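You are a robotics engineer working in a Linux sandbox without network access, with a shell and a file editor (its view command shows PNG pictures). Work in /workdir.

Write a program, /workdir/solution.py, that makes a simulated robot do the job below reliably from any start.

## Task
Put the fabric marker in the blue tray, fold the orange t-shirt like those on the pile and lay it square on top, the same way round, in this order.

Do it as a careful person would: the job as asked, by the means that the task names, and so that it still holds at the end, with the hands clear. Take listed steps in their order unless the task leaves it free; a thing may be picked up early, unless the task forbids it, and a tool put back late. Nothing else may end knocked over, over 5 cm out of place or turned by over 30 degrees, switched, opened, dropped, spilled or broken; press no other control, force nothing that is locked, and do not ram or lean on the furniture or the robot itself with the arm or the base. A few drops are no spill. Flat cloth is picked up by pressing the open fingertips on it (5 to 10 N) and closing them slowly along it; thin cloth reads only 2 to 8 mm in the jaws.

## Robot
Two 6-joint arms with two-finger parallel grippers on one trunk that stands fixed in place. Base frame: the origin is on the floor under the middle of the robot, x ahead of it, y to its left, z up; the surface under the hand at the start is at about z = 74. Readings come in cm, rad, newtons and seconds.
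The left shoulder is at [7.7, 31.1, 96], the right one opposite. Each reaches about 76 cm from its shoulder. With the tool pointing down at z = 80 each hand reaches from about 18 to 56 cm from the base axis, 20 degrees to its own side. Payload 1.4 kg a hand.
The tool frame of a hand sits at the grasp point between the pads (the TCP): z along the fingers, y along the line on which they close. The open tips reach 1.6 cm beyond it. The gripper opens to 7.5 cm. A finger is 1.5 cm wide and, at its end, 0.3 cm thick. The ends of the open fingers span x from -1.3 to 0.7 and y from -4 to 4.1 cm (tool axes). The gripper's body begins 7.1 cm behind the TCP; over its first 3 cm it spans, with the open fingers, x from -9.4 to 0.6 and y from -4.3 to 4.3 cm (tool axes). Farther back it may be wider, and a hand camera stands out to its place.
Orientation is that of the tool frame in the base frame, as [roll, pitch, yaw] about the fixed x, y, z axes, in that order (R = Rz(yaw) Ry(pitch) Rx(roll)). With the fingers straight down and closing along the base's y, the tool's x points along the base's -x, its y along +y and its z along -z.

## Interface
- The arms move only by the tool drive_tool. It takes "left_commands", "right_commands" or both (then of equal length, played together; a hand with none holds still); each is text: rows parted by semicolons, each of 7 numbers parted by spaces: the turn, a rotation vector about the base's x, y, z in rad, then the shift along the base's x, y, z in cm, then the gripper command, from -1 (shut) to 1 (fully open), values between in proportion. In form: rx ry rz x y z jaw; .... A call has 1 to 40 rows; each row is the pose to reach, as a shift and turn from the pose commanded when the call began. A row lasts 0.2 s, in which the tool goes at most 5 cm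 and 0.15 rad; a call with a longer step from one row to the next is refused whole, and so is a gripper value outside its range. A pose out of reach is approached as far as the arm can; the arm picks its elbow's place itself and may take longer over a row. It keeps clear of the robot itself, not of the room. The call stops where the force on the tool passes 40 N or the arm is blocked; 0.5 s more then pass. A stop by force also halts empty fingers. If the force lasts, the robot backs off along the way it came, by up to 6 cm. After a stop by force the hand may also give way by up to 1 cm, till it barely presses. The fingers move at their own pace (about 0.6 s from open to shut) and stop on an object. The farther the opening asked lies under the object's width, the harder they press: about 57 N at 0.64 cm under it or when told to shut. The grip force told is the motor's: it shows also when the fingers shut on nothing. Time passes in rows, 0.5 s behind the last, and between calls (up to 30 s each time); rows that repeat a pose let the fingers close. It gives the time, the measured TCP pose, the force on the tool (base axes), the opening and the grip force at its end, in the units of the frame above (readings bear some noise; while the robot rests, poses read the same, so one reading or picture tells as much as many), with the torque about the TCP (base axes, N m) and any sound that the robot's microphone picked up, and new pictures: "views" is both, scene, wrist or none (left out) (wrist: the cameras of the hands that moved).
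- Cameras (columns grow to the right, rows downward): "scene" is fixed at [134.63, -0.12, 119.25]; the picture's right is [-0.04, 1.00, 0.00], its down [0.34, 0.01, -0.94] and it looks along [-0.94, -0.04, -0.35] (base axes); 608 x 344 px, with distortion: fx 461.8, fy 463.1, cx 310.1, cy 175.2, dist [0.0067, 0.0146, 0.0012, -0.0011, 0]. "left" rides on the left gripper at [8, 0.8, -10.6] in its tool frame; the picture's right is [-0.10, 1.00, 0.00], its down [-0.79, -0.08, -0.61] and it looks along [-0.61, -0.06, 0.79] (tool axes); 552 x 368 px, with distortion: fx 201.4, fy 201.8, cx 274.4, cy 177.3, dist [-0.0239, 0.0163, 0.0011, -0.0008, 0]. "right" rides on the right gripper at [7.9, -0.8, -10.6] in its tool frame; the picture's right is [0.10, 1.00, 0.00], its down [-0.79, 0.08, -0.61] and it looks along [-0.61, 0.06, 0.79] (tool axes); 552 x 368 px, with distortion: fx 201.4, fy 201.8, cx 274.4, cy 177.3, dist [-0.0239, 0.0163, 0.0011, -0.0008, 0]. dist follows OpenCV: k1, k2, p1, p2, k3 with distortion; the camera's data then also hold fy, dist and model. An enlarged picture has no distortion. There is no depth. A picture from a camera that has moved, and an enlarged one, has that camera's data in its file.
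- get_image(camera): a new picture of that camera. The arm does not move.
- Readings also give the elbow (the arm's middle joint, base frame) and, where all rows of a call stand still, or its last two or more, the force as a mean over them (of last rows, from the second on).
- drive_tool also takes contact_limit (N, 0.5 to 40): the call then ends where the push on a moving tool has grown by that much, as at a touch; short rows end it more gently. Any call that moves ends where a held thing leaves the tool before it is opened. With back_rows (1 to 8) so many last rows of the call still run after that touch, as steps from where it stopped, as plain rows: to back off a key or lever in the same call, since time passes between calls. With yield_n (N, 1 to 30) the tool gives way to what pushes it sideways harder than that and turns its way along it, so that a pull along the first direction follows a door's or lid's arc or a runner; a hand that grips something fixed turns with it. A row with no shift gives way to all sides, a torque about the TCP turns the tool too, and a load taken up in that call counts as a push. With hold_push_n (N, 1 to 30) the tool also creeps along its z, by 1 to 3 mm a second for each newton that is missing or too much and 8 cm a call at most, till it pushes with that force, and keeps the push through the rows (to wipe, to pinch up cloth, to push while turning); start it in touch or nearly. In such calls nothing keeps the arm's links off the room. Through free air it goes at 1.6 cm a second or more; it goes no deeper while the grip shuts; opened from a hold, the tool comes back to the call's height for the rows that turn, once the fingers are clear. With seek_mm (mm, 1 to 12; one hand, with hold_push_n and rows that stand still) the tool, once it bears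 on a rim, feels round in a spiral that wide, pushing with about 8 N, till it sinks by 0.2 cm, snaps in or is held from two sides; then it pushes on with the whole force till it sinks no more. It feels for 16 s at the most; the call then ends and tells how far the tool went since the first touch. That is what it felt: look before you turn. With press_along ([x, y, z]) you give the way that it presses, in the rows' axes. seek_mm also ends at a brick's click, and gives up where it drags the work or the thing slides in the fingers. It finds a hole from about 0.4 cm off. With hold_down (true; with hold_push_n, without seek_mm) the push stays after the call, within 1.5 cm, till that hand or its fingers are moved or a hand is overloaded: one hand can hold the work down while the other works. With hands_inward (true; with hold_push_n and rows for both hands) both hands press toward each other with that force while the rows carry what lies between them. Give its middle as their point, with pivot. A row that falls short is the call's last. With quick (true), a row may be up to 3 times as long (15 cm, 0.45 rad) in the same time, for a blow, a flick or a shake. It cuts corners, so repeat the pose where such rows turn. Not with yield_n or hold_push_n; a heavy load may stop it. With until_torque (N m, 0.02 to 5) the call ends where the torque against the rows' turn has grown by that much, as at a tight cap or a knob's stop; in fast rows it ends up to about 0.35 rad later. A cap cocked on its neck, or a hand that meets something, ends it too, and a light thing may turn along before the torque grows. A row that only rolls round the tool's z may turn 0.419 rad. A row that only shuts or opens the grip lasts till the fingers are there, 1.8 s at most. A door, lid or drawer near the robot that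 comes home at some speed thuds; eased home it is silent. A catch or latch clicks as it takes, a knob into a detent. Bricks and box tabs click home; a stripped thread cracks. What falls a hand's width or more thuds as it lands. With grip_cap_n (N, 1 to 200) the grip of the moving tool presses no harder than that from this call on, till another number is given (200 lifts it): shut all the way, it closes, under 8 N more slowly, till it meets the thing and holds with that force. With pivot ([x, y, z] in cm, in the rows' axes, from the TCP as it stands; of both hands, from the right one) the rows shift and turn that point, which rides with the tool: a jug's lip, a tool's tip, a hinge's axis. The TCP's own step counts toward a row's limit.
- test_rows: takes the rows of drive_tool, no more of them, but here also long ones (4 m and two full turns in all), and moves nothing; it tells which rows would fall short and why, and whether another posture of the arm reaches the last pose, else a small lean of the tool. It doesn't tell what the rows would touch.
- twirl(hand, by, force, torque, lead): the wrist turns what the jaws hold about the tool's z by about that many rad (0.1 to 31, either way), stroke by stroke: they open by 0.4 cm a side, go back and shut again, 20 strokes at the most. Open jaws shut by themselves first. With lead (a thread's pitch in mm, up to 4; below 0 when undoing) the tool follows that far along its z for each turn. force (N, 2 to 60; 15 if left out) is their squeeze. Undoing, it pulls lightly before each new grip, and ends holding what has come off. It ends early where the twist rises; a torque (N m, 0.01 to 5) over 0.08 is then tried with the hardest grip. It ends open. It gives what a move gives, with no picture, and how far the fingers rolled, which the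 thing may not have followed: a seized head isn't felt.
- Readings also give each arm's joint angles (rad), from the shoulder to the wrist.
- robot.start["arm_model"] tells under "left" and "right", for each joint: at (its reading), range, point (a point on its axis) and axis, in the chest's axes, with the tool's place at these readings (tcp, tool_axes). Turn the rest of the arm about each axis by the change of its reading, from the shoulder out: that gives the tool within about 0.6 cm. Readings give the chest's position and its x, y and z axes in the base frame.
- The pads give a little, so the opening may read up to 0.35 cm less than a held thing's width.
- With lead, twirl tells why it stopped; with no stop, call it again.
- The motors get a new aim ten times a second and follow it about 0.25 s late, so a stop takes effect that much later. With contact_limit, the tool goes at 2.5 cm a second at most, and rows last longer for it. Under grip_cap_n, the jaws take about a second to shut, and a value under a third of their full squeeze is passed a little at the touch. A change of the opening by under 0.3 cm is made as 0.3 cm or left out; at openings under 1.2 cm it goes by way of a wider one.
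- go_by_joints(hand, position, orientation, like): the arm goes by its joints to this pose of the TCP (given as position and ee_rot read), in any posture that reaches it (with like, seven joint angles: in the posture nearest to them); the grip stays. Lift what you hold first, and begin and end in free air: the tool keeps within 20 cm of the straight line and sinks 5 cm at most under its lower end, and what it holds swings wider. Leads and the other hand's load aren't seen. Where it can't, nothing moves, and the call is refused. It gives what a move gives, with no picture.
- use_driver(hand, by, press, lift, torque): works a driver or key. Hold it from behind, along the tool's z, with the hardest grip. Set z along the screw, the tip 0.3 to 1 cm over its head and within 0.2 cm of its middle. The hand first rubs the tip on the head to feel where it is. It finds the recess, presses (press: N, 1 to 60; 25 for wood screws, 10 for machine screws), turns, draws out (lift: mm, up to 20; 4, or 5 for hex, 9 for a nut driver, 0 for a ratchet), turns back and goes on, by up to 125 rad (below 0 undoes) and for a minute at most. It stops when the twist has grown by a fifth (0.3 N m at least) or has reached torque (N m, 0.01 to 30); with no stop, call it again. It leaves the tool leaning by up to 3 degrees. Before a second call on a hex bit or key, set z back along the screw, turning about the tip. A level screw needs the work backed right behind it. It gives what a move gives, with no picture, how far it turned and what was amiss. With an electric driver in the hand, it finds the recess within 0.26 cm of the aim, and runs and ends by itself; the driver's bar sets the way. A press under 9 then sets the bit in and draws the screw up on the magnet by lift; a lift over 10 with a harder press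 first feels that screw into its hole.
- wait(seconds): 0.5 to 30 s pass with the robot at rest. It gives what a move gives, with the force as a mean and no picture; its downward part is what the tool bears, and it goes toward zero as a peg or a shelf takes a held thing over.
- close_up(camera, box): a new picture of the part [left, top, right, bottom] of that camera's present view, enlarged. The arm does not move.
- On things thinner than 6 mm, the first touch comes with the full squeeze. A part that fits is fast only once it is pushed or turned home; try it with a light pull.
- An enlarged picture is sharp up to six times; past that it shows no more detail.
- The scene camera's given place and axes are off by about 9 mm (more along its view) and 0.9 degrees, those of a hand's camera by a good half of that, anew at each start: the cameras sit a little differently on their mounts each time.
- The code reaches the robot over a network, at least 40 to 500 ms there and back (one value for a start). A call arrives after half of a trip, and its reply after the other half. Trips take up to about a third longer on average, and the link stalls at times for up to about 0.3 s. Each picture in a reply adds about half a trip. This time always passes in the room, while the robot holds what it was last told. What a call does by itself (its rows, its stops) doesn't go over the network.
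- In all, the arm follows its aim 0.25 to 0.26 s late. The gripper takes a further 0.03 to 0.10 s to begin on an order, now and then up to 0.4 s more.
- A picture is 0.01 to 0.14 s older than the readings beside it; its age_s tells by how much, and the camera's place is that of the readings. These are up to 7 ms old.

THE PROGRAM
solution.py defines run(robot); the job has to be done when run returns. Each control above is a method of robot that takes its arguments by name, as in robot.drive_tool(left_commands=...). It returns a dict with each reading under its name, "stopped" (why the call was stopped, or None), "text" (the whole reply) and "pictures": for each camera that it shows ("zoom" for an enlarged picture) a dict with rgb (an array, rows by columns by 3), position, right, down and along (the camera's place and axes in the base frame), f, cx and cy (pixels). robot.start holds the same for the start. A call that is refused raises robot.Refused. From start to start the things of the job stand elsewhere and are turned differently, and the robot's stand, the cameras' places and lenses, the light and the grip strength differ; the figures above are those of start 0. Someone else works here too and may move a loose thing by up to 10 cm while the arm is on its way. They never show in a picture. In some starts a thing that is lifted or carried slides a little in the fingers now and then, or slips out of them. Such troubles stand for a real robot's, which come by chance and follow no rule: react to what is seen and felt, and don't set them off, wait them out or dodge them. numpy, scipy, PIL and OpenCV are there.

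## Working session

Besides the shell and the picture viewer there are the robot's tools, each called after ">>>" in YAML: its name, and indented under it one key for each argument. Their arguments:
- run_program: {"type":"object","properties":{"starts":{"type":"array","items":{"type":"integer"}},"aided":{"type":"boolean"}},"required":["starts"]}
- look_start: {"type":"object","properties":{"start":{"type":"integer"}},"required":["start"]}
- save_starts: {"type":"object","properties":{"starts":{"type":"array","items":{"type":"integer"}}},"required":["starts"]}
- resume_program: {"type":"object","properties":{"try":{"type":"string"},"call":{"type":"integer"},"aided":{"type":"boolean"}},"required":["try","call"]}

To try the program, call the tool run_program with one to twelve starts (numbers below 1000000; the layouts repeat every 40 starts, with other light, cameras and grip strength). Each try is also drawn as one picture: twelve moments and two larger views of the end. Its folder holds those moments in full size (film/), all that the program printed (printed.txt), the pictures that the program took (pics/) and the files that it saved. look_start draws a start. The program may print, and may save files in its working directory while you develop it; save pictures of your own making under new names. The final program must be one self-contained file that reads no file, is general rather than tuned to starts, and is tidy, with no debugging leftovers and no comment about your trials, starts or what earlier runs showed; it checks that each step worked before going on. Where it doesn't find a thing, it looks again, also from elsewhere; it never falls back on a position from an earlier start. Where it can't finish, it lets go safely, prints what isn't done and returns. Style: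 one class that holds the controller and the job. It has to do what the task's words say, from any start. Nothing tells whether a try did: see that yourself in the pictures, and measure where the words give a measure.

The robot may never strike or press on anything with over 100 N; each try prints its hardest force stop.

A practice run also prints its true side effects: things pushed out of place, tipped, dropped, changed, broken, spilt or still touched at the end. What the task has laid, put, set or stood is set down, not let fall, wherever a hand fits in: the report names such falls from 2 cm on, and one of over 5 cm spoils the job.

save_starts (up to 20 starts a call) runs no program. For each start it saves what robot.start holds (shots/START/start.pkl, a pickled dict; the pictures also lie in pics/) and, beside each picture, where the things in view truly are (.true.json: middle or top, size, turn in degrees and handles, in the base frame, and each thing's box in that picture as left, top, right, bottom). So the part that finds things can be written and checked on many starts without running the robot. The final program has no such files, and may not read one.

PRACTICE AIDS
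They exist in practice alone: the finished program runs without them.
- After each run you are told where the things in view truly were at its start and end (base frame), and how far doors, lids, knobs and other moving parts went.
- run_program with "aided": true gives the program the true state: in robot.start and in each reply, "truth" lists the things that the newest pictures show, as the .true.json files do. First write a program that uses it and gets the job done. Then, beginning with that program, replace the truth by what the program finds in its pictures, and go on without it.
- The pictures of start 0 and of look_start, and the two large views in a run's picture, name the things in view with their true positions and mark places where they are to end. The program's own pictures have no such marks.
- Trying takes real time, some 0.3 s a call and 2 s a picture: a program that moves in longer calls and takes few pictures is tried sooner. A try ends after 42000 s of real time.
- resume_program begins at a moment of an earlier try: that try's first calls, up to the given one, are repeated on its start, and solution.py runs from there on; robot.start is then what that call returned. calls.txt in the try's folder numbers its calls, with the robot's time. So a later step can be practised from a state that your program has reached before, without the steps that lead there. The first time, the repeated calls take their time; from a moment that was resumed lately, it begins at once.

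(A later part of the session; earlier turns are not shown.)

View /workdir/pics/sheet0.png

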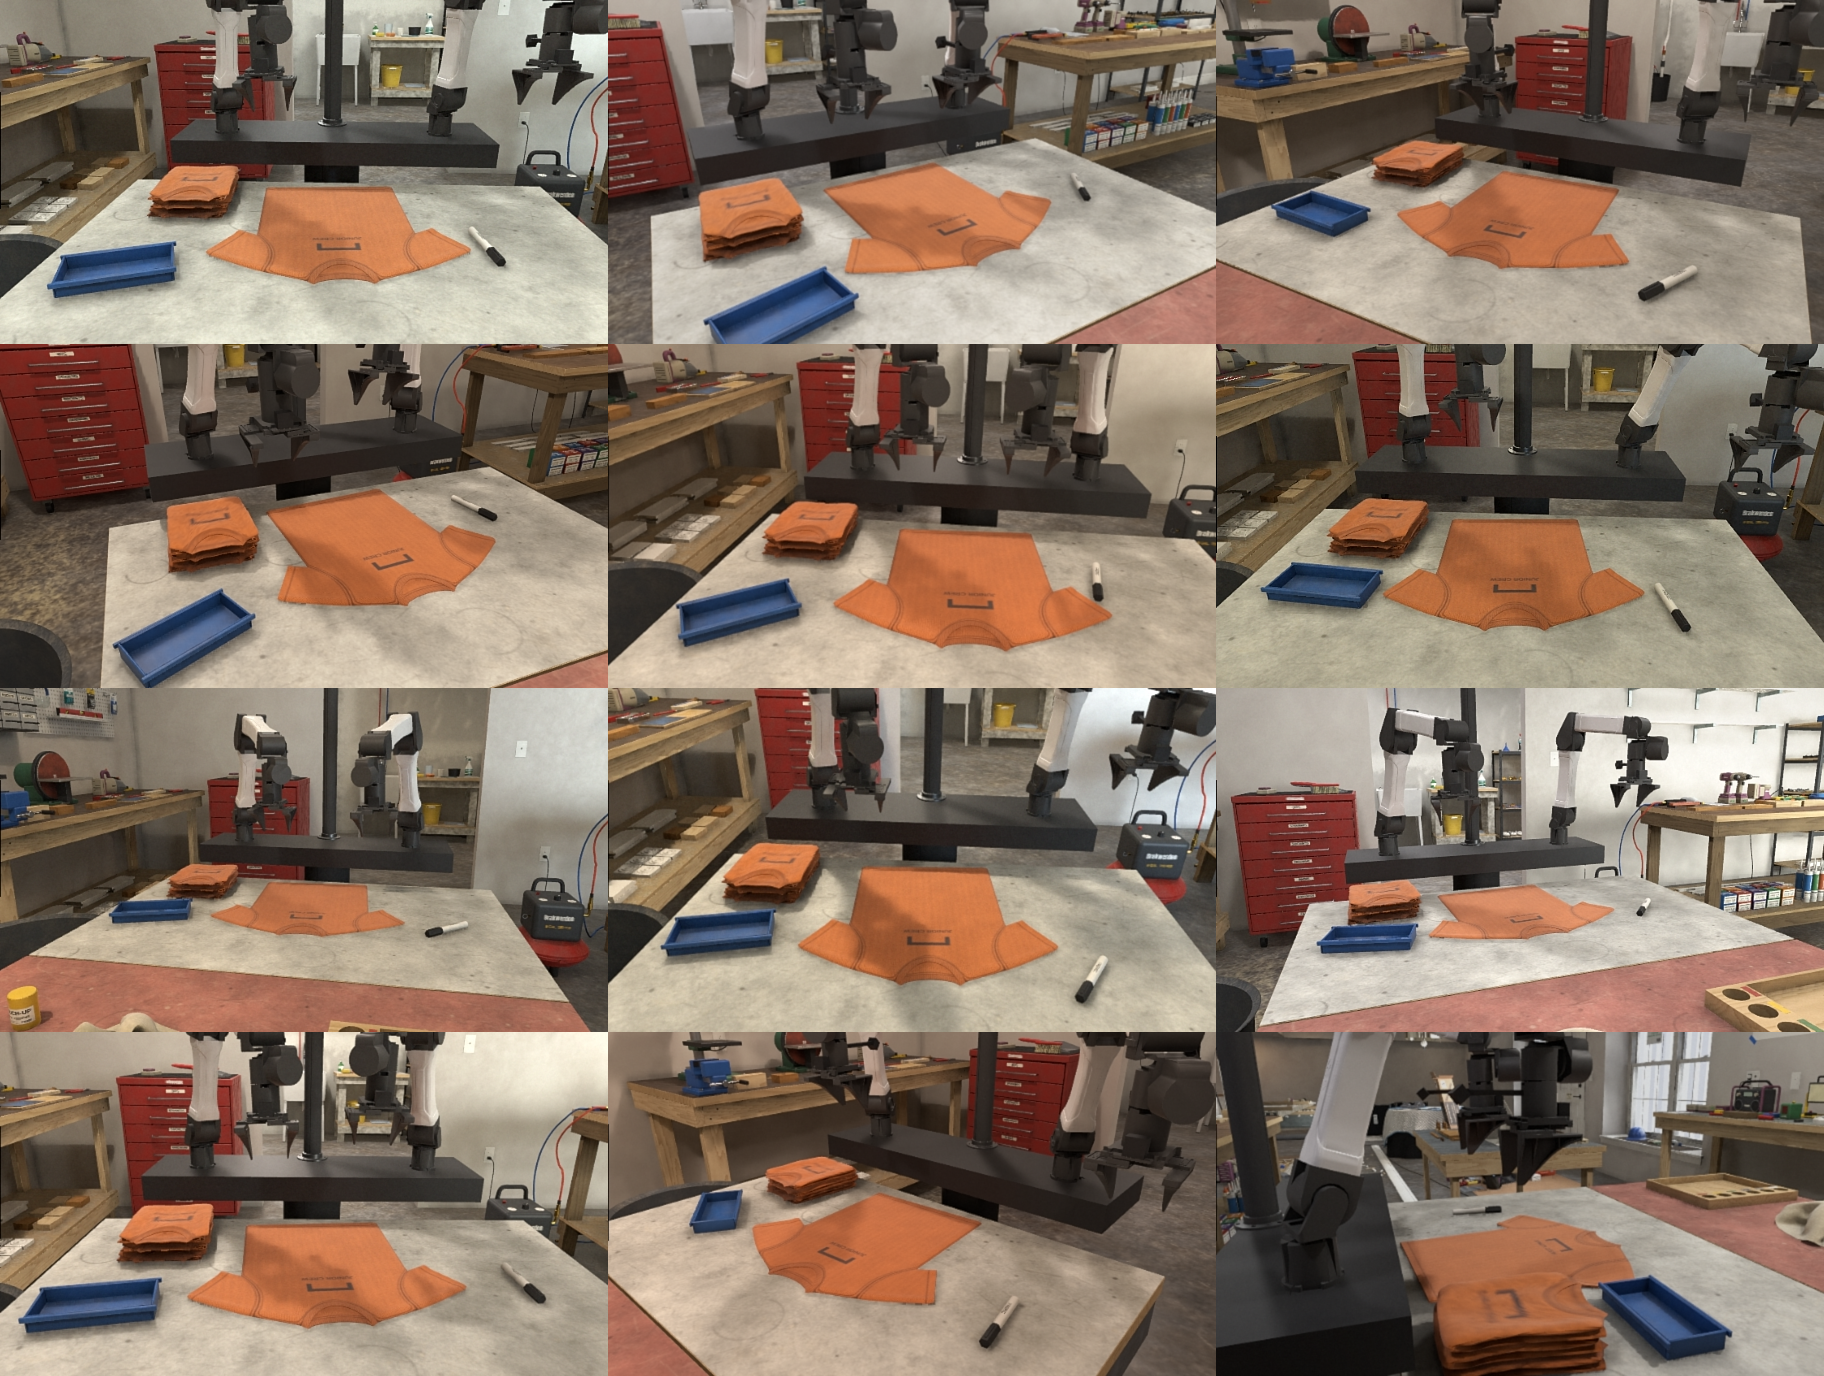

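```bash
cd /workdir; python3 -c "
import json,pickle,cv2,numpy as np
for s in range(40):
    d=pickle.load(open(f'shots/{s}/start.pkl','rb'))
    p=d['pictures']['scene']
    print(s,p['position'],p['along'],p['f'],p['rgb'].shape,d['pictures']['left']['f'],d['pictures']['left']['rgb'].shape,d['left_position'],d['right_position'],d['chest position'])
ims=[cv2.resize(cv2.imread(f'shots/{s}/pics/000_scene.png'),(456,258),interpolation=cv2.INTER_AREA) for s in range(12,40)]
cv2.imwrite('pics/sheetB.png',np.vstack([np.hstack(ims[i:i+4]) for i in range(0,28,4)]))
"
```

```text
0 [ 1.3463e+02 -1.2000e-01  1.1925e+02] [-0.9378 -0.0368 -0.3451] 461.8 (344, 608, 3) 201.4 (368, 552, 3) [26.71, 46.07, 99.91] [30.11, -14.37, 98.37] [0.0, 0.0, 96.01]
1 [120.2  -44.15 121.25] [-0.8002  0.4369 -0.4109] 455.6 (344, 608, 3) 201.4 (368, 552, 3) [30.73, 13.57, 95.27] [30.76, -13.13, 95.26] [0.0, 0.0, 95.99]
2 [123.44  44.58 118.49] [-0.8299 -0.4232 -0.3635] 458.1 (344, 608, 3) 201.4 (368, 552, 3) [26.26, 46.04, 98.1] [31.0, -12.28, 95.31] [0.01, 0.01, 96.01]
3 [119.7  -41.16 127.78] [-0.8219  0.308  -0.4791] 454.1 (344, 608, 3) 201.4 (368, 552, 3) [24.79, 10.73, 101.15] [37.66, -18.99, 95.29] [-0.0, -0.0, 96.0]
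4 [126.69   0.9  124.94] [-0.8985 -0.1139 -0.424 ] 461.8 (344, 608, 3) 201.4 (368, 552, 3) [31.05, 11.98, 95.33] [31.24, -11.69, 95.3] [-0.0, -0.01, 96.02]
5 [129.54   7.69 126.81] [-0.907  -0.0474 -0.4184] 461.8 (344, 608, 3) 201.4 (368, 552, 3) [32.97, 52.34, 95.39] [24.96, -10.01, 100.83] [0.0, 0.01, 96.0]
6 [166.55  22.89 118.23] [-0.9578 -0.1692 -0.2324] 461.8 (344, 608, 3) 201.4 (368, 552, 3) [35.06, 18.36, 95.32] [31.46, -10.87, 95.37] [0.01, -0.01, 96.01]
7 [128.18   3.34 129.47] [-0.8839 -0.0572 -0.4642] 461.8 (344, 608, 3) 201.4 (368, 552, 3) [26.8, 45.99, 101.14] [30.94, -13.0, 95.37] [-0.01, -0.0, 96.0]
8 [160.92 -36.86 112.94] [-0.93    0.3079 -0.201 ] 461.8 (344, 608, 3) 201.4 (368, 552, 3) [25.95, 46.29, 101.71] [30.98, -12.26, 98.98] [-0.02, 0.0, 95.99]
9 [130.04  -4.01 117.73] [-0.9422  0.0158 -0.3347] 460.9 (344, 608, 3) 201.4 (368, 552, 3) [31.64, 10.55, 98.91] [30.77, -11.75, 95.41] [0.03, 0.02, 96.01]
10 [104.32  69.89 121.06] [-0.6948 -0.6001 -0.3964] 461.8 (344, 608, 3) 201.4 (368, 552, 3) [32.24, 52.96, 95.38] [30.14, -14.37, 101.52] [-0.0, -0.0, 95.99]
11 [ 13.68 -87.97 107.8 ] [ 0.3091  0.9126 -0.2674] 461.8 (344, 608, 3) 201.4 (368, 552, 3) [35.21, 18.36, 95.32] [35.46, -17.33, 95.3] [-0.0, -0.01, 96.0]
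12 [123.04 -33.52 117.22] [-0.8679  0.3474 -0.3552] 461.8 (344, 608, 3) 201.4 (368, 552, 3) [31.78, 11.28, 97.95] [30.79, -12.86, 95.34] [0.01, -0.0, 95.99]
13 [125.41 -24.64 118.73] [-0.8887  0.2448 -0.3876] 458.4 (344, 608, 3) 201.4 (368, 552, 3) [36.04, 16.17, 95.35] [25.24, -10.39, 102.04] [-0.0, -0.01, 96.0]
14 [127.14 -18.22 118.36] [-0.9186  0.158  -0.3623] 461.8 (344, 608, 3) 201.4 (368, 552, 3) [29.99, 14.69, 100.07] [30.81, -12.69, 95.3] [0.0, 0.0, 96.0]
15 [ 69.93  70.15 126.19] [-0.4143 -0.7682 -0.488 ] 410.5 (344, 608, 3) 201.4 (368, 552, 3) [31.4, 13.02, 98.4] [29.7, -15.24, 97.5] [0.01, 0.01, 95.99]
16 [126.36 -14.57 123.51] [-0.9071  0.1118 -0.4059] 461.8 (344, 608, 3) 201.4 (368, 552, 3) [35.57, 17.05, 95.31] [30.81, -12.04, 97.66] [0.01, 0.0, 95.99]
17 [131.01  26.45 122.1 ] [-0.8916 -0.2247 -0.3932] 461.8 (344, 608, 3) 201.4 (368, 552, 3) [33.6, 51.32, 95.13] [31.26, -11.72, 99.21] [0.02, -0.02, 96.0]
18 [123.41  -7.75 123.31] [-0.9132 -0.0037 -0.4075] 461.8 (344, 608, 3) 201.4 (368, 552, 3) [30.69, 13.08, 95.25] [28.86, -16.76, 101.26] [0.01, -0.02, 95.99]
19 [137.49  72.69 135.19] [-0.7619 -0.5089 -0.4006] 461.8 (344, 608, 3) 201.4 (368, 552, 3) [25.92, 46.95, 95.19] [37.92, -18.93, 95.27] [-0.01, -0.02, 96.01]
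20 [122.    32.51 123.52] [-0.8588 -0.3109 -0.4073] 461.8 (344, 608, 3) 201.4 (368, 552, 3) [26.51, 45.73, 101.55] [31.26, -11.68, 95.36] [0.01, 0.01, 96.0]
21 [118.66 -45.89 109.17] [-0.8822  0.3899 -0.2642] 461.8 (344, 608, 3) 201.4 (368, 552, 3) [32.36, 7.82, 95.4] [28.38, -17.36, 101.6] [-0.0, 0.01, 95.99]
22 [160.87 -21.25 139.64] [-0.9059  0.147  -0.3972] 461.8 (344, 608, 3) 201.4 (368, 552, 3) [32.77, 52.34, 95.34] [29.79, -15.03, 100.75] [-0.0, 0.0, 96.0]
23 [126.02  12.79 125.12] [-0.8949 -0.1303 -0.4269] 461.8 (344, 608, 3) 201.4 (368, 552, 3) [26.22, 46.29, 95.16] [30.9, -12.44, 95.33] [-0.01, 0.01, 96.0]
24 [124.96 -13.6  128.9 ] [-0.8749  0.1057 -0.4727] 461.8 (344, 608, 3) 201.4 (368, 552, 3) [35.39, 18.29, 95.32] [30.45, -13.64, 98.88] [0.01, -0.02, 95.99]
25 [131.67   3.06 108.88] [-0.9747 -0.0744 -0.2109] 447.3 (344, 608, 3) 201.4 (368, 552, 3) [31.66, 10.2, 95.3] [30.85, -13.3, 101.51] [-0.01, -0.02, 95.99]
26 [125.4  -27.07 115.26] [-0.9187  0.23   -0.321 ] 461.8 (344, 608, 3) 201.4 (368, 552, 3) [30.92, 13.11, 95.34] [30.97, -12.61, 99.06] [-0.02, 0.02, 96.01]
27 [125.32 -14.67 120.27] [-0.9254  0.0373 -0.3772] 461.8 (344, 608, 3) 201.4 (368, 552, 3) [26.14, 7.54, 99.22] [30.71, -13.22, 98.93] [-0.01, 0.0, 96.0]
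28 [105.44  62.03 123.58] [-0.6917 -0.5642 -0.4508] 432.8 (344, 608, 3) 201.4 (368, 552, 3) [26.16, 46.65, 95.16] [31.15, -12.02, 95.33] [0.0, -0.02, 96.01]
29 [122.35   4.78 126.94] [-0.8717 -0.1374 -0.4703] 461.8 (344, 608, 3) 201.4 (368, 552, 3) [35.79, 17.34, 95.36] [30.3, -14.1, 97.74] [-0.0, -0.0, 96.01]
30 [107.39  55.61 108.67] [-0.7479 -0.6207 -0.2353] 461.8 (344, 608, 3) 201.4 (368, 552, 3) [25.25, 9.97, 101.25] [30.02, -14.48, 97.58] [0.02, -0.02, 96.01]
31 [128.05  23.1  115.68] [-0.9137 -0.2629 -0.3099] 461.8 (344, 608, 3) 201.4 (368, 552, 3) [35.81, 17.28, 95.35] [34.52, -18.2, 95.32] [0.0, -0.01, 96.0]
32 [124.02  -7.71 122.76] [-0.9141  0.0229 -0.4048] 461.8 (344, 608, 3) 201.4 (368, 552, 3) [36.1, 15.88, 95.31] [25.44, -9.52, 101.99] [-0.0, 0.0, 96.0]
33 [137.66  10.85 111.45] [-0.9652 -0.0934 -0.2442] 461.8 (344, 608, 3) 201.4 (368, 552, 3) [32.32, 53.45, 95.4] [25.2, -9.98, 101.77] [0.0, 0.0, 95.99]
34 [127.28   3.49 109.59] [-0.9614 -0.1215 -0.2468] 461.8 (344, 608, 3) 201.4 (368, 552, 3) [31.35, 12.19, 99.92] [36.47, -15.66, 95.29] [-0.01, -0.01, 96.0]
35 [ 17.27 -85.41 126.17] [ 0.3341  0.8187 -0.4671] 443.2 (344, 608, 3) 201.4 (368, 552, 3) [31.27, 11.64, 95.31] [25.7, -9.07, 100.12] [0.0, 0.0, 96.01]
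36 [131.18 -19.32 111.13] [-0.9443  0.1765 -0.2778] 461.8 (344, 608, 3) 201.4 (368, 552, 3) [30.49, 13.53, 98.7] [31.23, -11.6, 97.72] [-0.0, -0.0, 95.99]
37 [166.68  32.86 111.36] [-0.9489 -0.2663 -0.1692] 461.8 (344, 608, 3) 201.4 (368, 552, 3) [35.96, 16.68, 95.3] [26.16, -8.57, 99.21] [0.0, -0.01, 96.01]
38 [126.91 -18.45 126.19] [-0.8874  0.1464 -0.4371] 461.8 (344, 608, 3) 201.4 (368, 552, 3) [31.15, 11.98, 99.77] [35.93, -16.48, 95.3] [-0.0, 0.0, 95.99]
39 [164.64  10.82 129.17] [-0.9426 -0.0985 -0.3192] 461.8 (344, 608, 3) 201.4 (368, 552, 3) [35.76, 17.17, 95.29] [30.84, -13.19, 100.89] [0.01, 0.01, 96.01]
```

View /workdir/pics/sheetB.png

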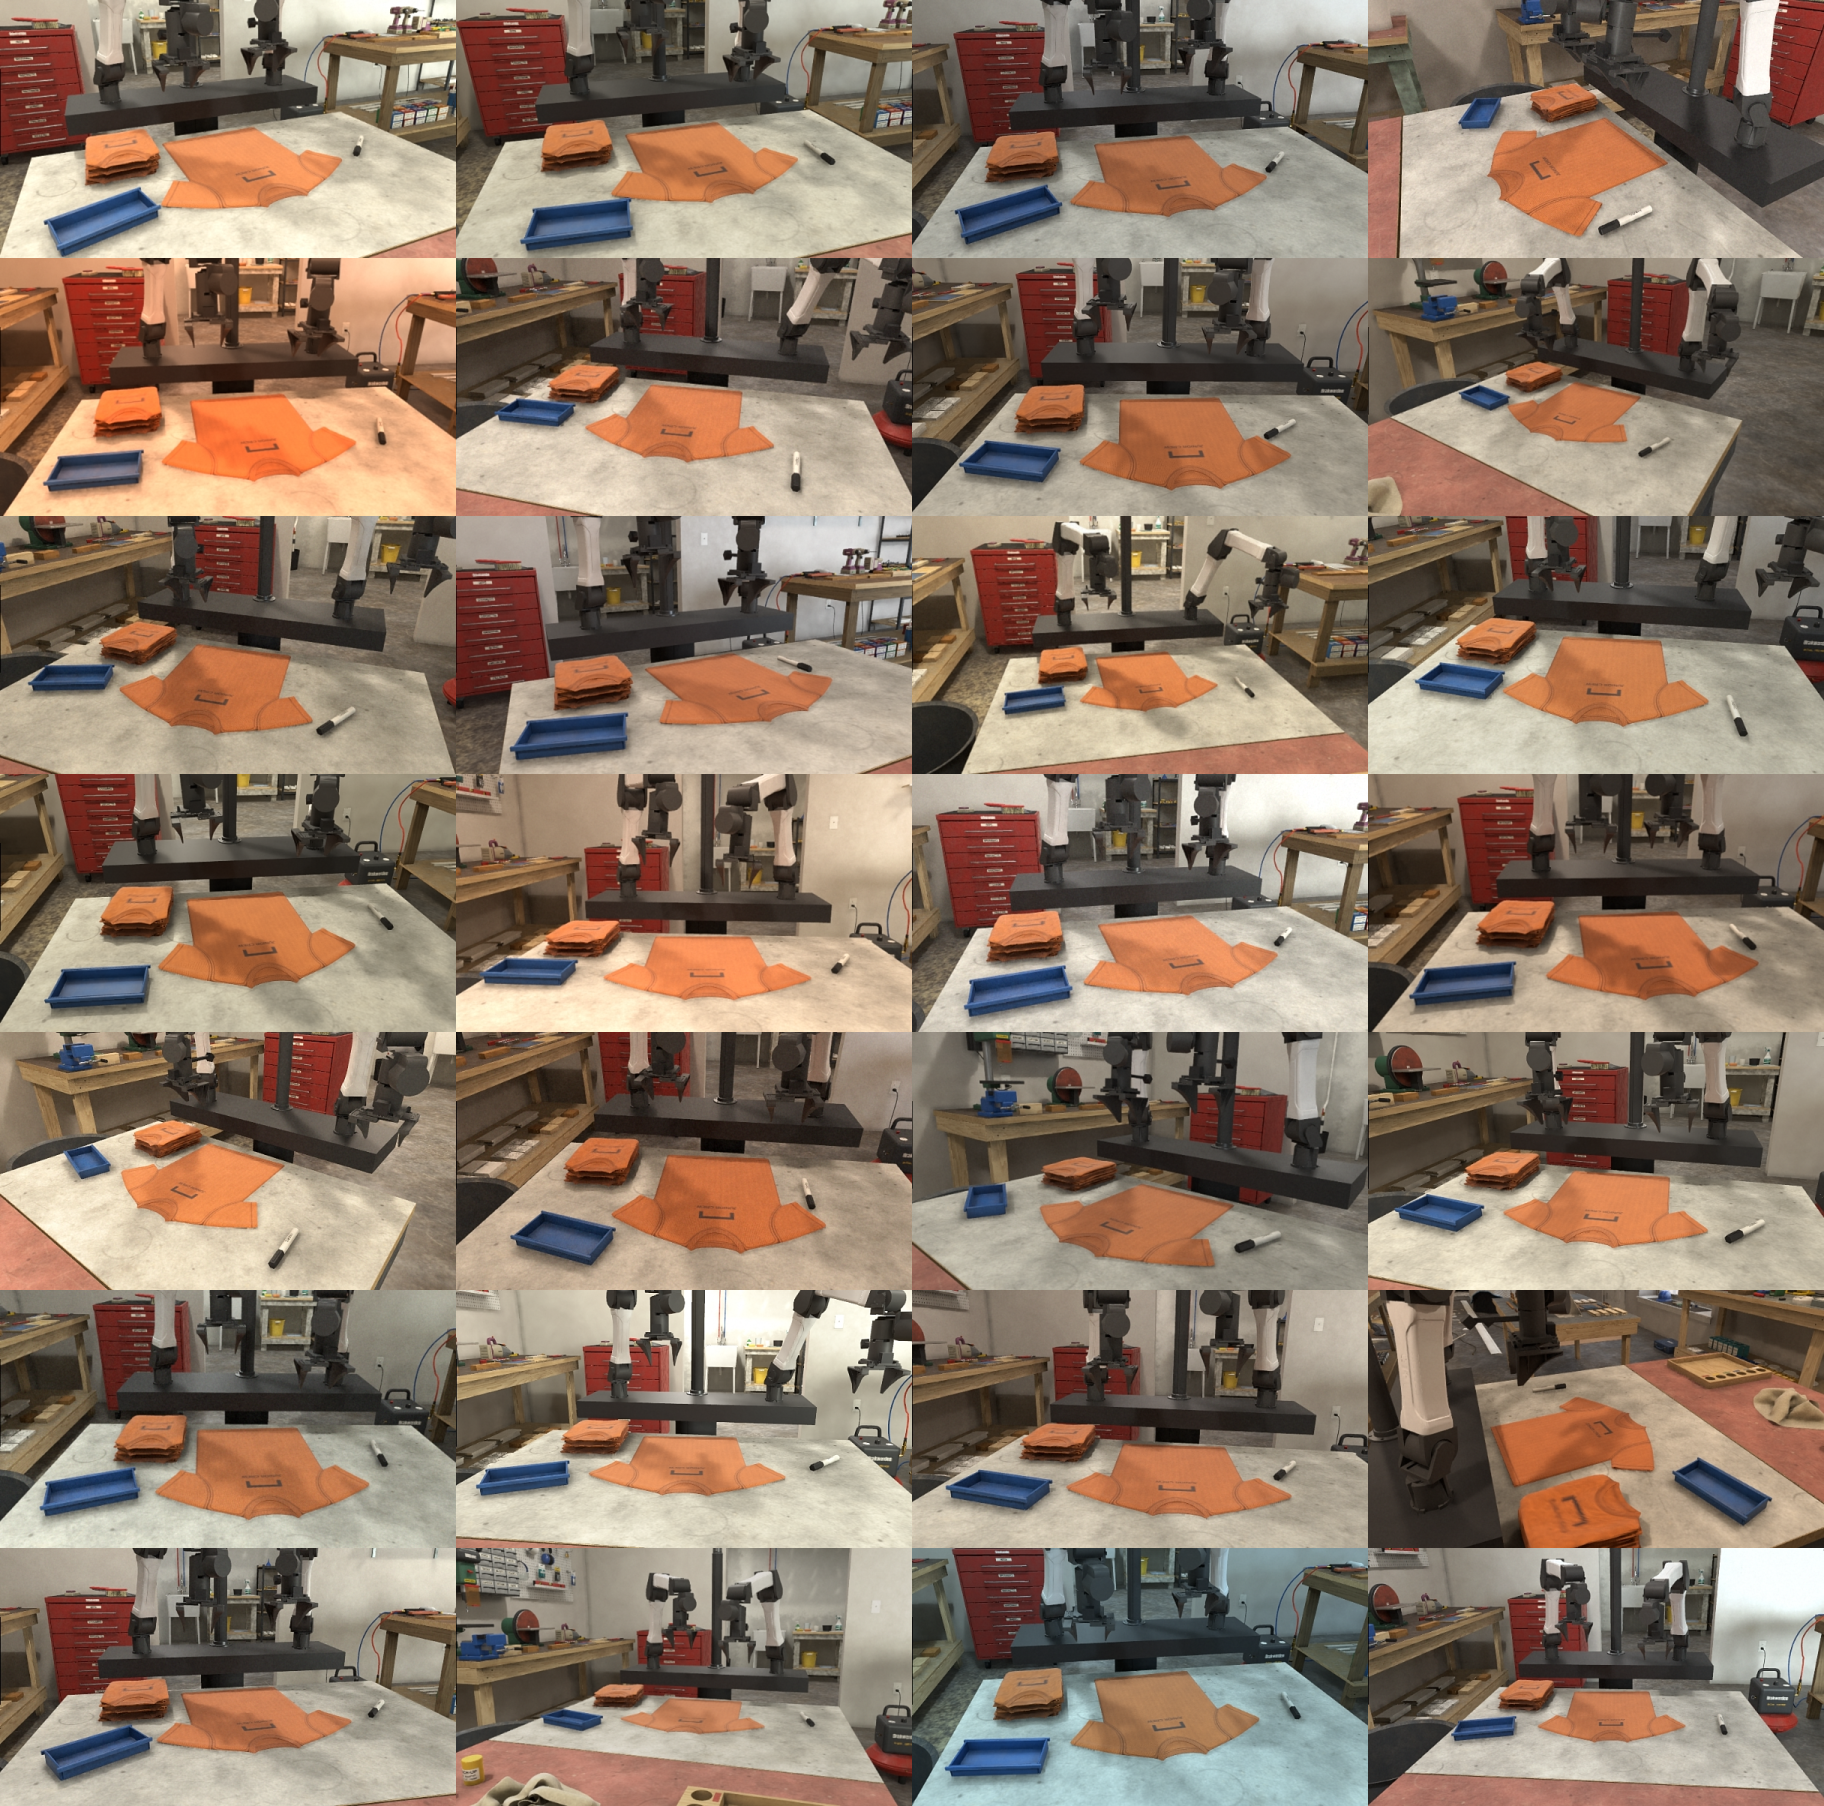

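```bash
mkdir -p /workdir/dev; cd /workdir; cat > solution.py <<'EOF'
import numpy as np, time
from scipy.spatial.transform import Rotation as Rot
def rows(R): return "; ".join(" ".join("%.4f"%v for v in r) for r in R)
def show(tag,r):
    print(tag, r['text'].replace('\n',' | ')); print({k:v for k,v in r.items() if k not in('text','pictures')})
def run(robot):
    s=robot.start
    t=time.time()
    r=robot.close_up(camera='scene',box=[140,150,250,225]); show('cu',r)
    r=robot.close_up(camera='scene',box=[260,215,410,290]); 
    r=robot.close_up(camera='right',box=[30,0,230,170]); 
    r=robot.close_up(camera='right',box=[260,130,400,230]); 
    print(time.time()-t); t=time.time()
    p=np.array(s['right_position'])
    goal=np.array([25,-13.,78])
    R=[[0,0,0,*((goal-p)*(i+1)/8),0] for i in range(8)]
    r=robot.drive_tool(right_commands=rows(R),views='both'); show('down',r)
    print(time.time()-t); t=time.time()
    R=[[0,0,0,0,0,-0.4*(i+1),0] for i in range(12)]
    r=robot.drive_tool(right_commands=rows(R),contact_limit=5,views='wrist'); show('touch',r)
    print(time.time()-t); t=time.time()
    R=[[0,0,0,0,0,0,0] for i in range(5)]+[[0,0,0,0,0,0,-(i+1)/10] for i in range(10)]+[[0,0,0,0,0,0,-1]]*2
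    r=robot.drive_tool(right_commands=rows(R),hold_push_n=7,views='both'); show('pinch',r)
    print(time.time()-t); t=time.time()
    R=[[0,0,0,0,0,(i+1),-1] for i in range(6)]
    r=robot.drive_tool(right_commands=rows(R),views='both'); show('lift',r)
    print(time.time()-t); t=time.time()
    R=[[0,0,0,(i+1)*1.5,(i+1)*.7,(i+1)*.7,-1] for i in range(14)]
    r=robot.drive_tool(right_commands=rows(R),views='both'); show('lift',r)
    print(time.time()-t); t=time.time()
    r=robot.close_up(camera='scene',box=[200,110,480,290]); 
EOF
```

```text
(no output)
```

>>> run_program:
  starts: [0]
  aided: true

```text
start 0: the program ran to its end; ended at 15 s after 10 calls; force stops 0; side effects: none; picture: runs/004_start0/film.png
truly, at the start (base frame, cm): fabric marker middle [50.5, 30.7, 74.8], turned 8.0 degrees; blue tray top [63.6, -37.5, 74.4], turned -72.0 degrees; orange t-shirt middle [42.8, 1.0, 74.2], its own corners (two of the hem, then the upper outer ends) [[18.5, 16.0, 74.2], [20.9, -17.2, 74.2], [56.0, -23.3, 74.3], [52.5, 27.0, 74.3]], the middle of its top edge [63.1, 2.5, 74.2], 100% lying open; folded orange t-shirt middle [30.0, -32.4, 79.2], turned -89.0 degrees; folded orange t-shirt middle [30.1, -32.3, 77.1], turned -88.0 degrees; folded orange t-shirt middle [30.6, -33.0, 75.0], turned -90.0 degrees
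truly, at the end (base frame, cm): fabric marker middle [50.5, 30.7, 74.8], turned 8.0 degrees; blue tray top [63.6, -37.5, 74.4], turned -72.0 degrees; orange t-shirt middle [42.8, 1.0, 74.2], its own corners (two of the hem, then the upper outer ends) [[18.5, 16.0, 74.2], [21.0, -17.1, 74.2], [56.0, -23.3, 74.2], [52.5, 27.0, 74.3]], the middle of its top edge [63.1, 2.5, 74.2], 100% lying open; folded orange t-shirt middle [30.0, -32.4, 79.2], turned -89.0 degrees; folded orange t-shirt middle [30.1, -32.3, 77.1], turned -88.0 degrees; folded orange t-shirt middle [30.6, -33.0, 75.0], turned -90.0 degrees; blue tray middle [63.6, -37.5, 75.5], turned -72.0 degrees
s: [0.546, 1.054, 0.0, 0.539, 1.527, 1.559, 0.55] | right_elbow: [27.31, -17.0, 109.0] | right hand out of reach, approached as far as the arm can: row 14 (row 14: joint 4 at its end (1 is at the shoulder); short by 2.0 cm and 0.0 rad) | right joints allow a turn about the tool's z of: [1.396, 0.0] | chest position: [0.0, 0.0, 96.01] | chest axes: [[1.0, 0.0, 0.0], [0.0, 1.0, 0.0], [0.0, 0.0, 1.0]]
{'stopped': None, 't': 14.1, 'left_position': [26.71, 46.07, 99.91], 'left_ee_rot': [3.124, -0.009, -3.137], 'left_force': [1.3, -0.2, -0.6], 'left_torque': [-0.01, 0.01, -0.03], 'left_grip_width': 7.49, 'left_grasp_force': 0.0, 'left_joint angles': [-0.559, 0.099, 0.0, 1.649, 1.393, 1.592, -0.553], 'left_elbow': [9.9, 32.4, 122.29], 'right_position': [44.26, -3.76, 90.4], 'right_ee_rot': [3.121, 0.01, 3.14], 'right_force': [0.8, 1.3, -0.2], 'right_torque': [-0.02, 0.01, -0.01], 'right_grip_width': 0.0, 'right_grasp_force': 43.8, 'right_joint angles': [0.546, 1.054, 0.0, 0.539, 1.527, 1.559, 0.55], 'right_elbow': [27.31, -17.0, 109.0], 'right hand out of reach, approached as far as the arm can': 'row 14 (row 14: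 joint 4 at its end (1 is at the shoulder); short by 2.0 cm and 0.0 rad)', "right joints allow a turn about the tool's z of": [1.396, 0.0], 'chest position': [0.0, 0.0, 96.01], 'chest axes': [[1.0, 0.0, 0.0], [0.0, 1.0, 0.0], [0.0, 0.0, 1.0]], 'truth': [{'name': 'fabric marker', 'centre': [50.5, 30.7, 74.8], 'size': [13.6, 2.0, 1.7], 'yaw': 8.0, 'tilt': 0, 'foot_top_z': [74.0, 75.7]}, {'name': 'blue tray', 'top': [63.6, -37.5, 74.4], 'size': [17.0, 7.0], 'yaw': -72.0}, {'name': 'orange t-shirt', 'centre': [42.8, 1.0, 74.2], 'corners': [[52.5, 27.0, 74.3], [18.5, 16.0, 74.2], [21.0, -17.1, 74.2], [56.0, -23.3, 74.2]], 'top_z': 74.7, 'own_corners': [[18.5, 16.0, 74.2], [21.0, -17.1, 74.2], [56.0, -23.3, 74.2], [52.5, 27.0, 74.3]], 'lies_open': 1.0, 'neck': [63.1, 2.5, 74.2]}, {'name': 'folded orange t-shirt', 'centre': [30.0, -32.4, 79.2], 'size': [18.9, 22.9, 2.1], 'yaw': -89.0, 'tilt': 0, 'foot_top_z': [78.2, 80.2]}, {'name': 'folded orange t-shirt', 'centre': [30.1, -32.3, 77.1], 'size': [18.9, 22.9, 2.1], 'yaw': -88.0, 'tilt': 0, 'foot_top_z': [75.8, 78.3]}, {'name': 'folded orange t-shirt', 'centre': [30.6, -33.0, 75.0], 'size': [18.9, 22.9, 2.1], 'yaw': -90.0, 'tilt': 0, 'foot_top_z': [73.8, 76.2]}, {'name': 'blue tray', 'centre': [63.6, -37.5, 75.5], 'size': [20.0, 10.0, 3.0], 'yaw': -72.0, 'tilt': 0, 'foot_top_z': [74.0, 77.0]}]}
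10.470951080322266
```

```bash
cd /workdir/runs/004_start0; ls . pics film; cat calls.txt | cut -c1-200; grep -v "^{" printed.txt | sed 's/left_[a-z_ ]*: [^|]*| //g; s/chest.*//' 
```

```text
.:
calls.txt
film
film.png
pics
printed.txt
solution.py

film:
00_0s.png
01_0s.png
02_4s.png
03_4s.png
04_8s.png
05_8s.png
06_10s.png
07_10s.png
08_14s.png
09_14s.png
10_15s.png
11_15s.png

pics:
000_left.json
000_left.png
000_right.json
000_right.png
000_scene.json
000_scene.png
001_zoom.json
001_zoom.png
002_zoom.json
002_zoom.png
003_zoom.json
003_zoom.png
004_zoom.json
004_zoom.png
005_right.json
005_right.png
005_scene.json
005_scene.png
006_right.json
006_right.png
007_right.json
007_right.png
007_scene.json
007_scene.png
008_right.json
008_right.png
008_scene.json
008_scene.png
009_right.json
009_right.png
009_scene.json
009_scene.png
010_zoom.json
010_zoom.png
1 0.2 s close_up
2 0.6 s close_up
3 1.1 s close_up
4 1.5 s close_up
5 4.0 s drive_tool
6 6.8 s drive_tool
7 7.9 s drive_tool
8 10.2 s drive_tool
9 14.1 s drive_tool
10 14.6 s close_up
cu 4.62 times; it has an f, cx and cy of its own
7.189802646636963
down t: 4.0 | right_position: [25.23, -12.92, 78.5] | right_ee_rot: [3.119, 0.007, -3.14] | right_force: [0.5, -1.2, 1.3] | right_torque: [-0.01, 0.03, 0.01] | right_grip_width: 3.8 | right_grasp_force: 0.1 | right_joint angles: [0.618, 0.356, 0.0, 2.26, 0.504, 1.557, 0.616] | right_elbow: [15.09, -23.49, 120.69] | right joints allow a turn about the tool's z of: [1.396, -2.094] | 
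7.5205299854278564
touch t: 6.8 | right_position: [25.2, -12.84, 75.95] | right_ee_rot: [3.119, 0.007, -3.14] | right_force: [0.4, -0.8, 2.5] | right_torque: [-0.03, 0.02, -0.01] | right_grip_width: 3.8 | right_grasp_force: 0.0 | right_joint angles: [0.621, 0.438, 0.0, 2.281, 0.403, 1.557, 0.62] | right_elbow: [16.7, -22.3, 119.9] | right hand out of reach, approached as far as the arm can: row 8 (row 8: the arm would meet the robot's body; short by 0.6 cm and 0.0 rad) | right joints allow a turn about the tool's z of: [1.396, -2.094] | 
26.151307582855225
pinch t: 7.9 | right_position: [25.19, -12.84, 75.95] | right_ee_rot: [3.119, 0.007, -3.14] | right_force: [0.8, 1.3, 3.1] | right_torque: [-0.04, 0.01, 0.04] | right_grip_width: 3.8 | right_grasp_force: 0.0 | right_joint angles: [0.621, 0.438, 0.0, 2.281, 0.403, 1.557, 0.62] | right_elbow: [16.7, -22.3, 119.9] | right hand out of reach, approached as far as the arm can: row 1 (row 1: the arm would meet the robot's body; short by 0.0 cm and 0.0 rad) | right joints allow a turn about the tool's z of: [1.396, -2.094] | 
27.89851403236389
lift t: 10.2 | right_position: [24.78, -13.26, 80.89] | right_ee_rot: [3.132, -0.007, -3.14] | right_force: [0.6, 0.5, -0.8] | right_torque: [0.04, -0.01, -0.01] | right_grip_width: 0.0 | right_grasp_force: 44.0 | right_joint angles: [0.618, 0.286, 0.0, 2.234, 0.621, 1.559, 0.616] | right_elbow: [13.69, -24.5, 121.3] | right joints allow a turn about the tool's z of: [1.396, -2.793] | 
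31.620556592941284
lift t: 14.1 | right_position: [44.26, -3.76, 90.4] | right_ee_rot: [3.121, 0.01, 3.14] | right_force: [0.8, 1.3, -0.2] | right_torque: [-0.02, 0.01, -0.01] | right_grip_width: 0.0 | right_grasp_force: 43.8 | right_joint angles: [0.546, 1.054, 0.0, 0.539, 1.527, 1.559, 0.55] | right_elbow: [27.31, -17.0, 109.0] | right hand out of reach, approached as far as the arm can: row 14 (row 14: joint 4 at its end (1 is at the shoulder); short by 2.0 cm and 0.0 rad) | right joints allow a turn about the tool's z of: [1.396, 0.0] | 
10.470951080322266
```

View /workdir/runs/004_start0/film.png

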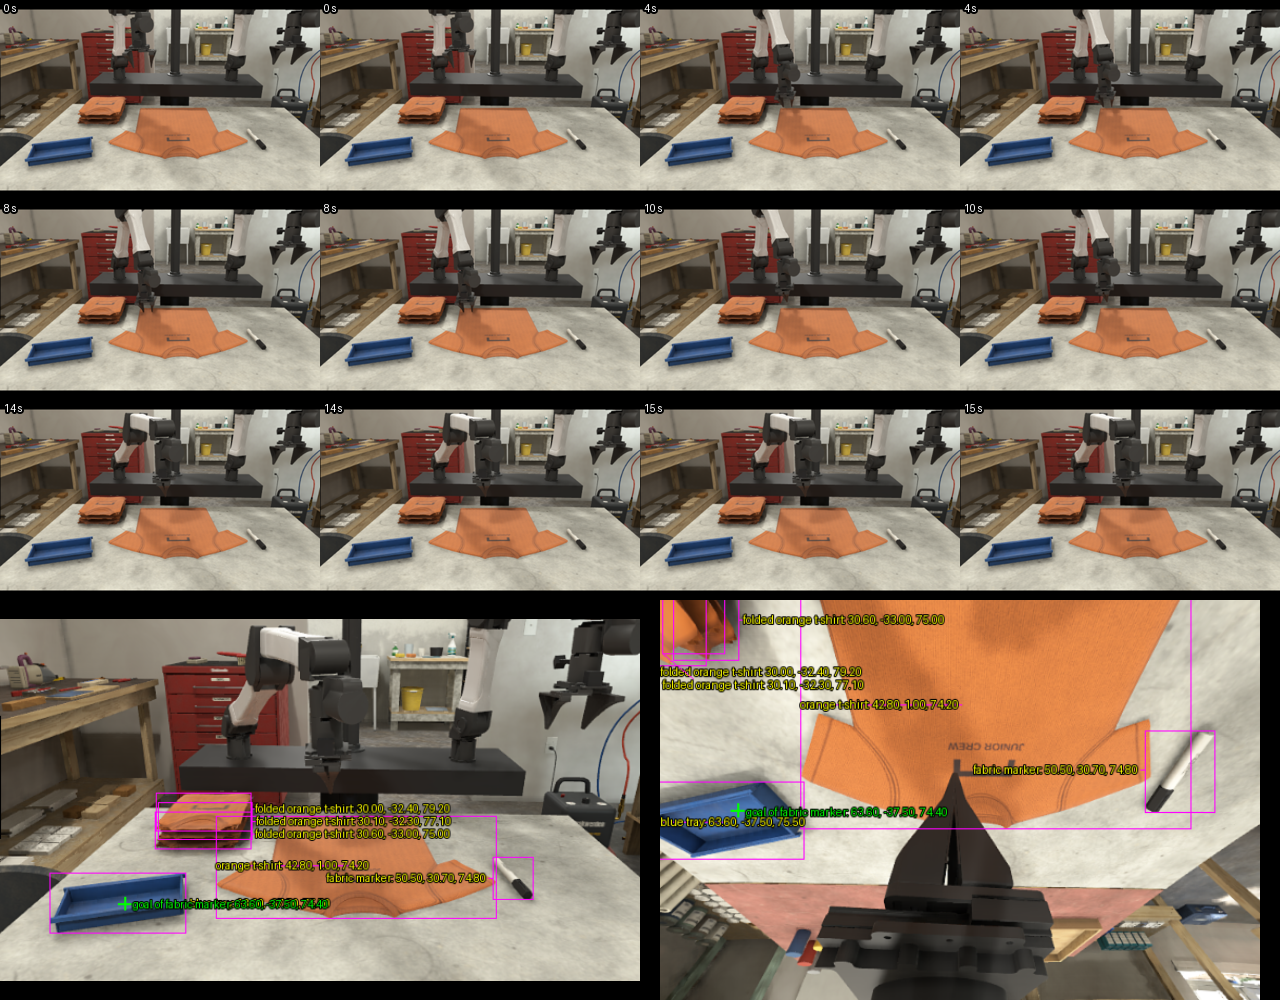

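```bash
cd /workdir; python3 -c "
import cv2,numpy as np
ims=[cv2.imread(f'runs/004_start0/pics/{n}.png') for n in ['001_zoom','002_zoom','003_zoom','004_zoom','005_right','006_right']]
print([i.shape for i in ims])
ims=[cv2.resize(i,(760,int(760*i.shape[0]/i.shape[1]))) for i in ims]
def pad(i,h): return np.vstack([i,np.zeros((h-i.shape[0],760,3),np.uint8)])
rows=[]
for k in (0,2,4):
    h=max(ims[k].shape[0],ims[k+1].shape[0]); rows.append(np.hstack([pad(ims[k],h),pad(ims[k+1],h)]))
cv2.imwrite('pics/a.png',np.vstack(rows))
"; cat runs/004_start0/pics/001_zoom.json
```

```text
[(346, 608, 3), (346, 608, 3), (372, 552, 3), (372, 552, 3), (368, 552, 3), (368, 552, 3)]
{"position": [134.63, -0.12, 119.25], "right": [-0.0393, 0.9992, 0.0], "down": [0.3449, 0.0135, -0.9386], "along": [-0.9378, -0.0368, -0.3451], "f": 2134.3, "cx": 834.9, "cy": 116.2, "age_s": 0.028}
```

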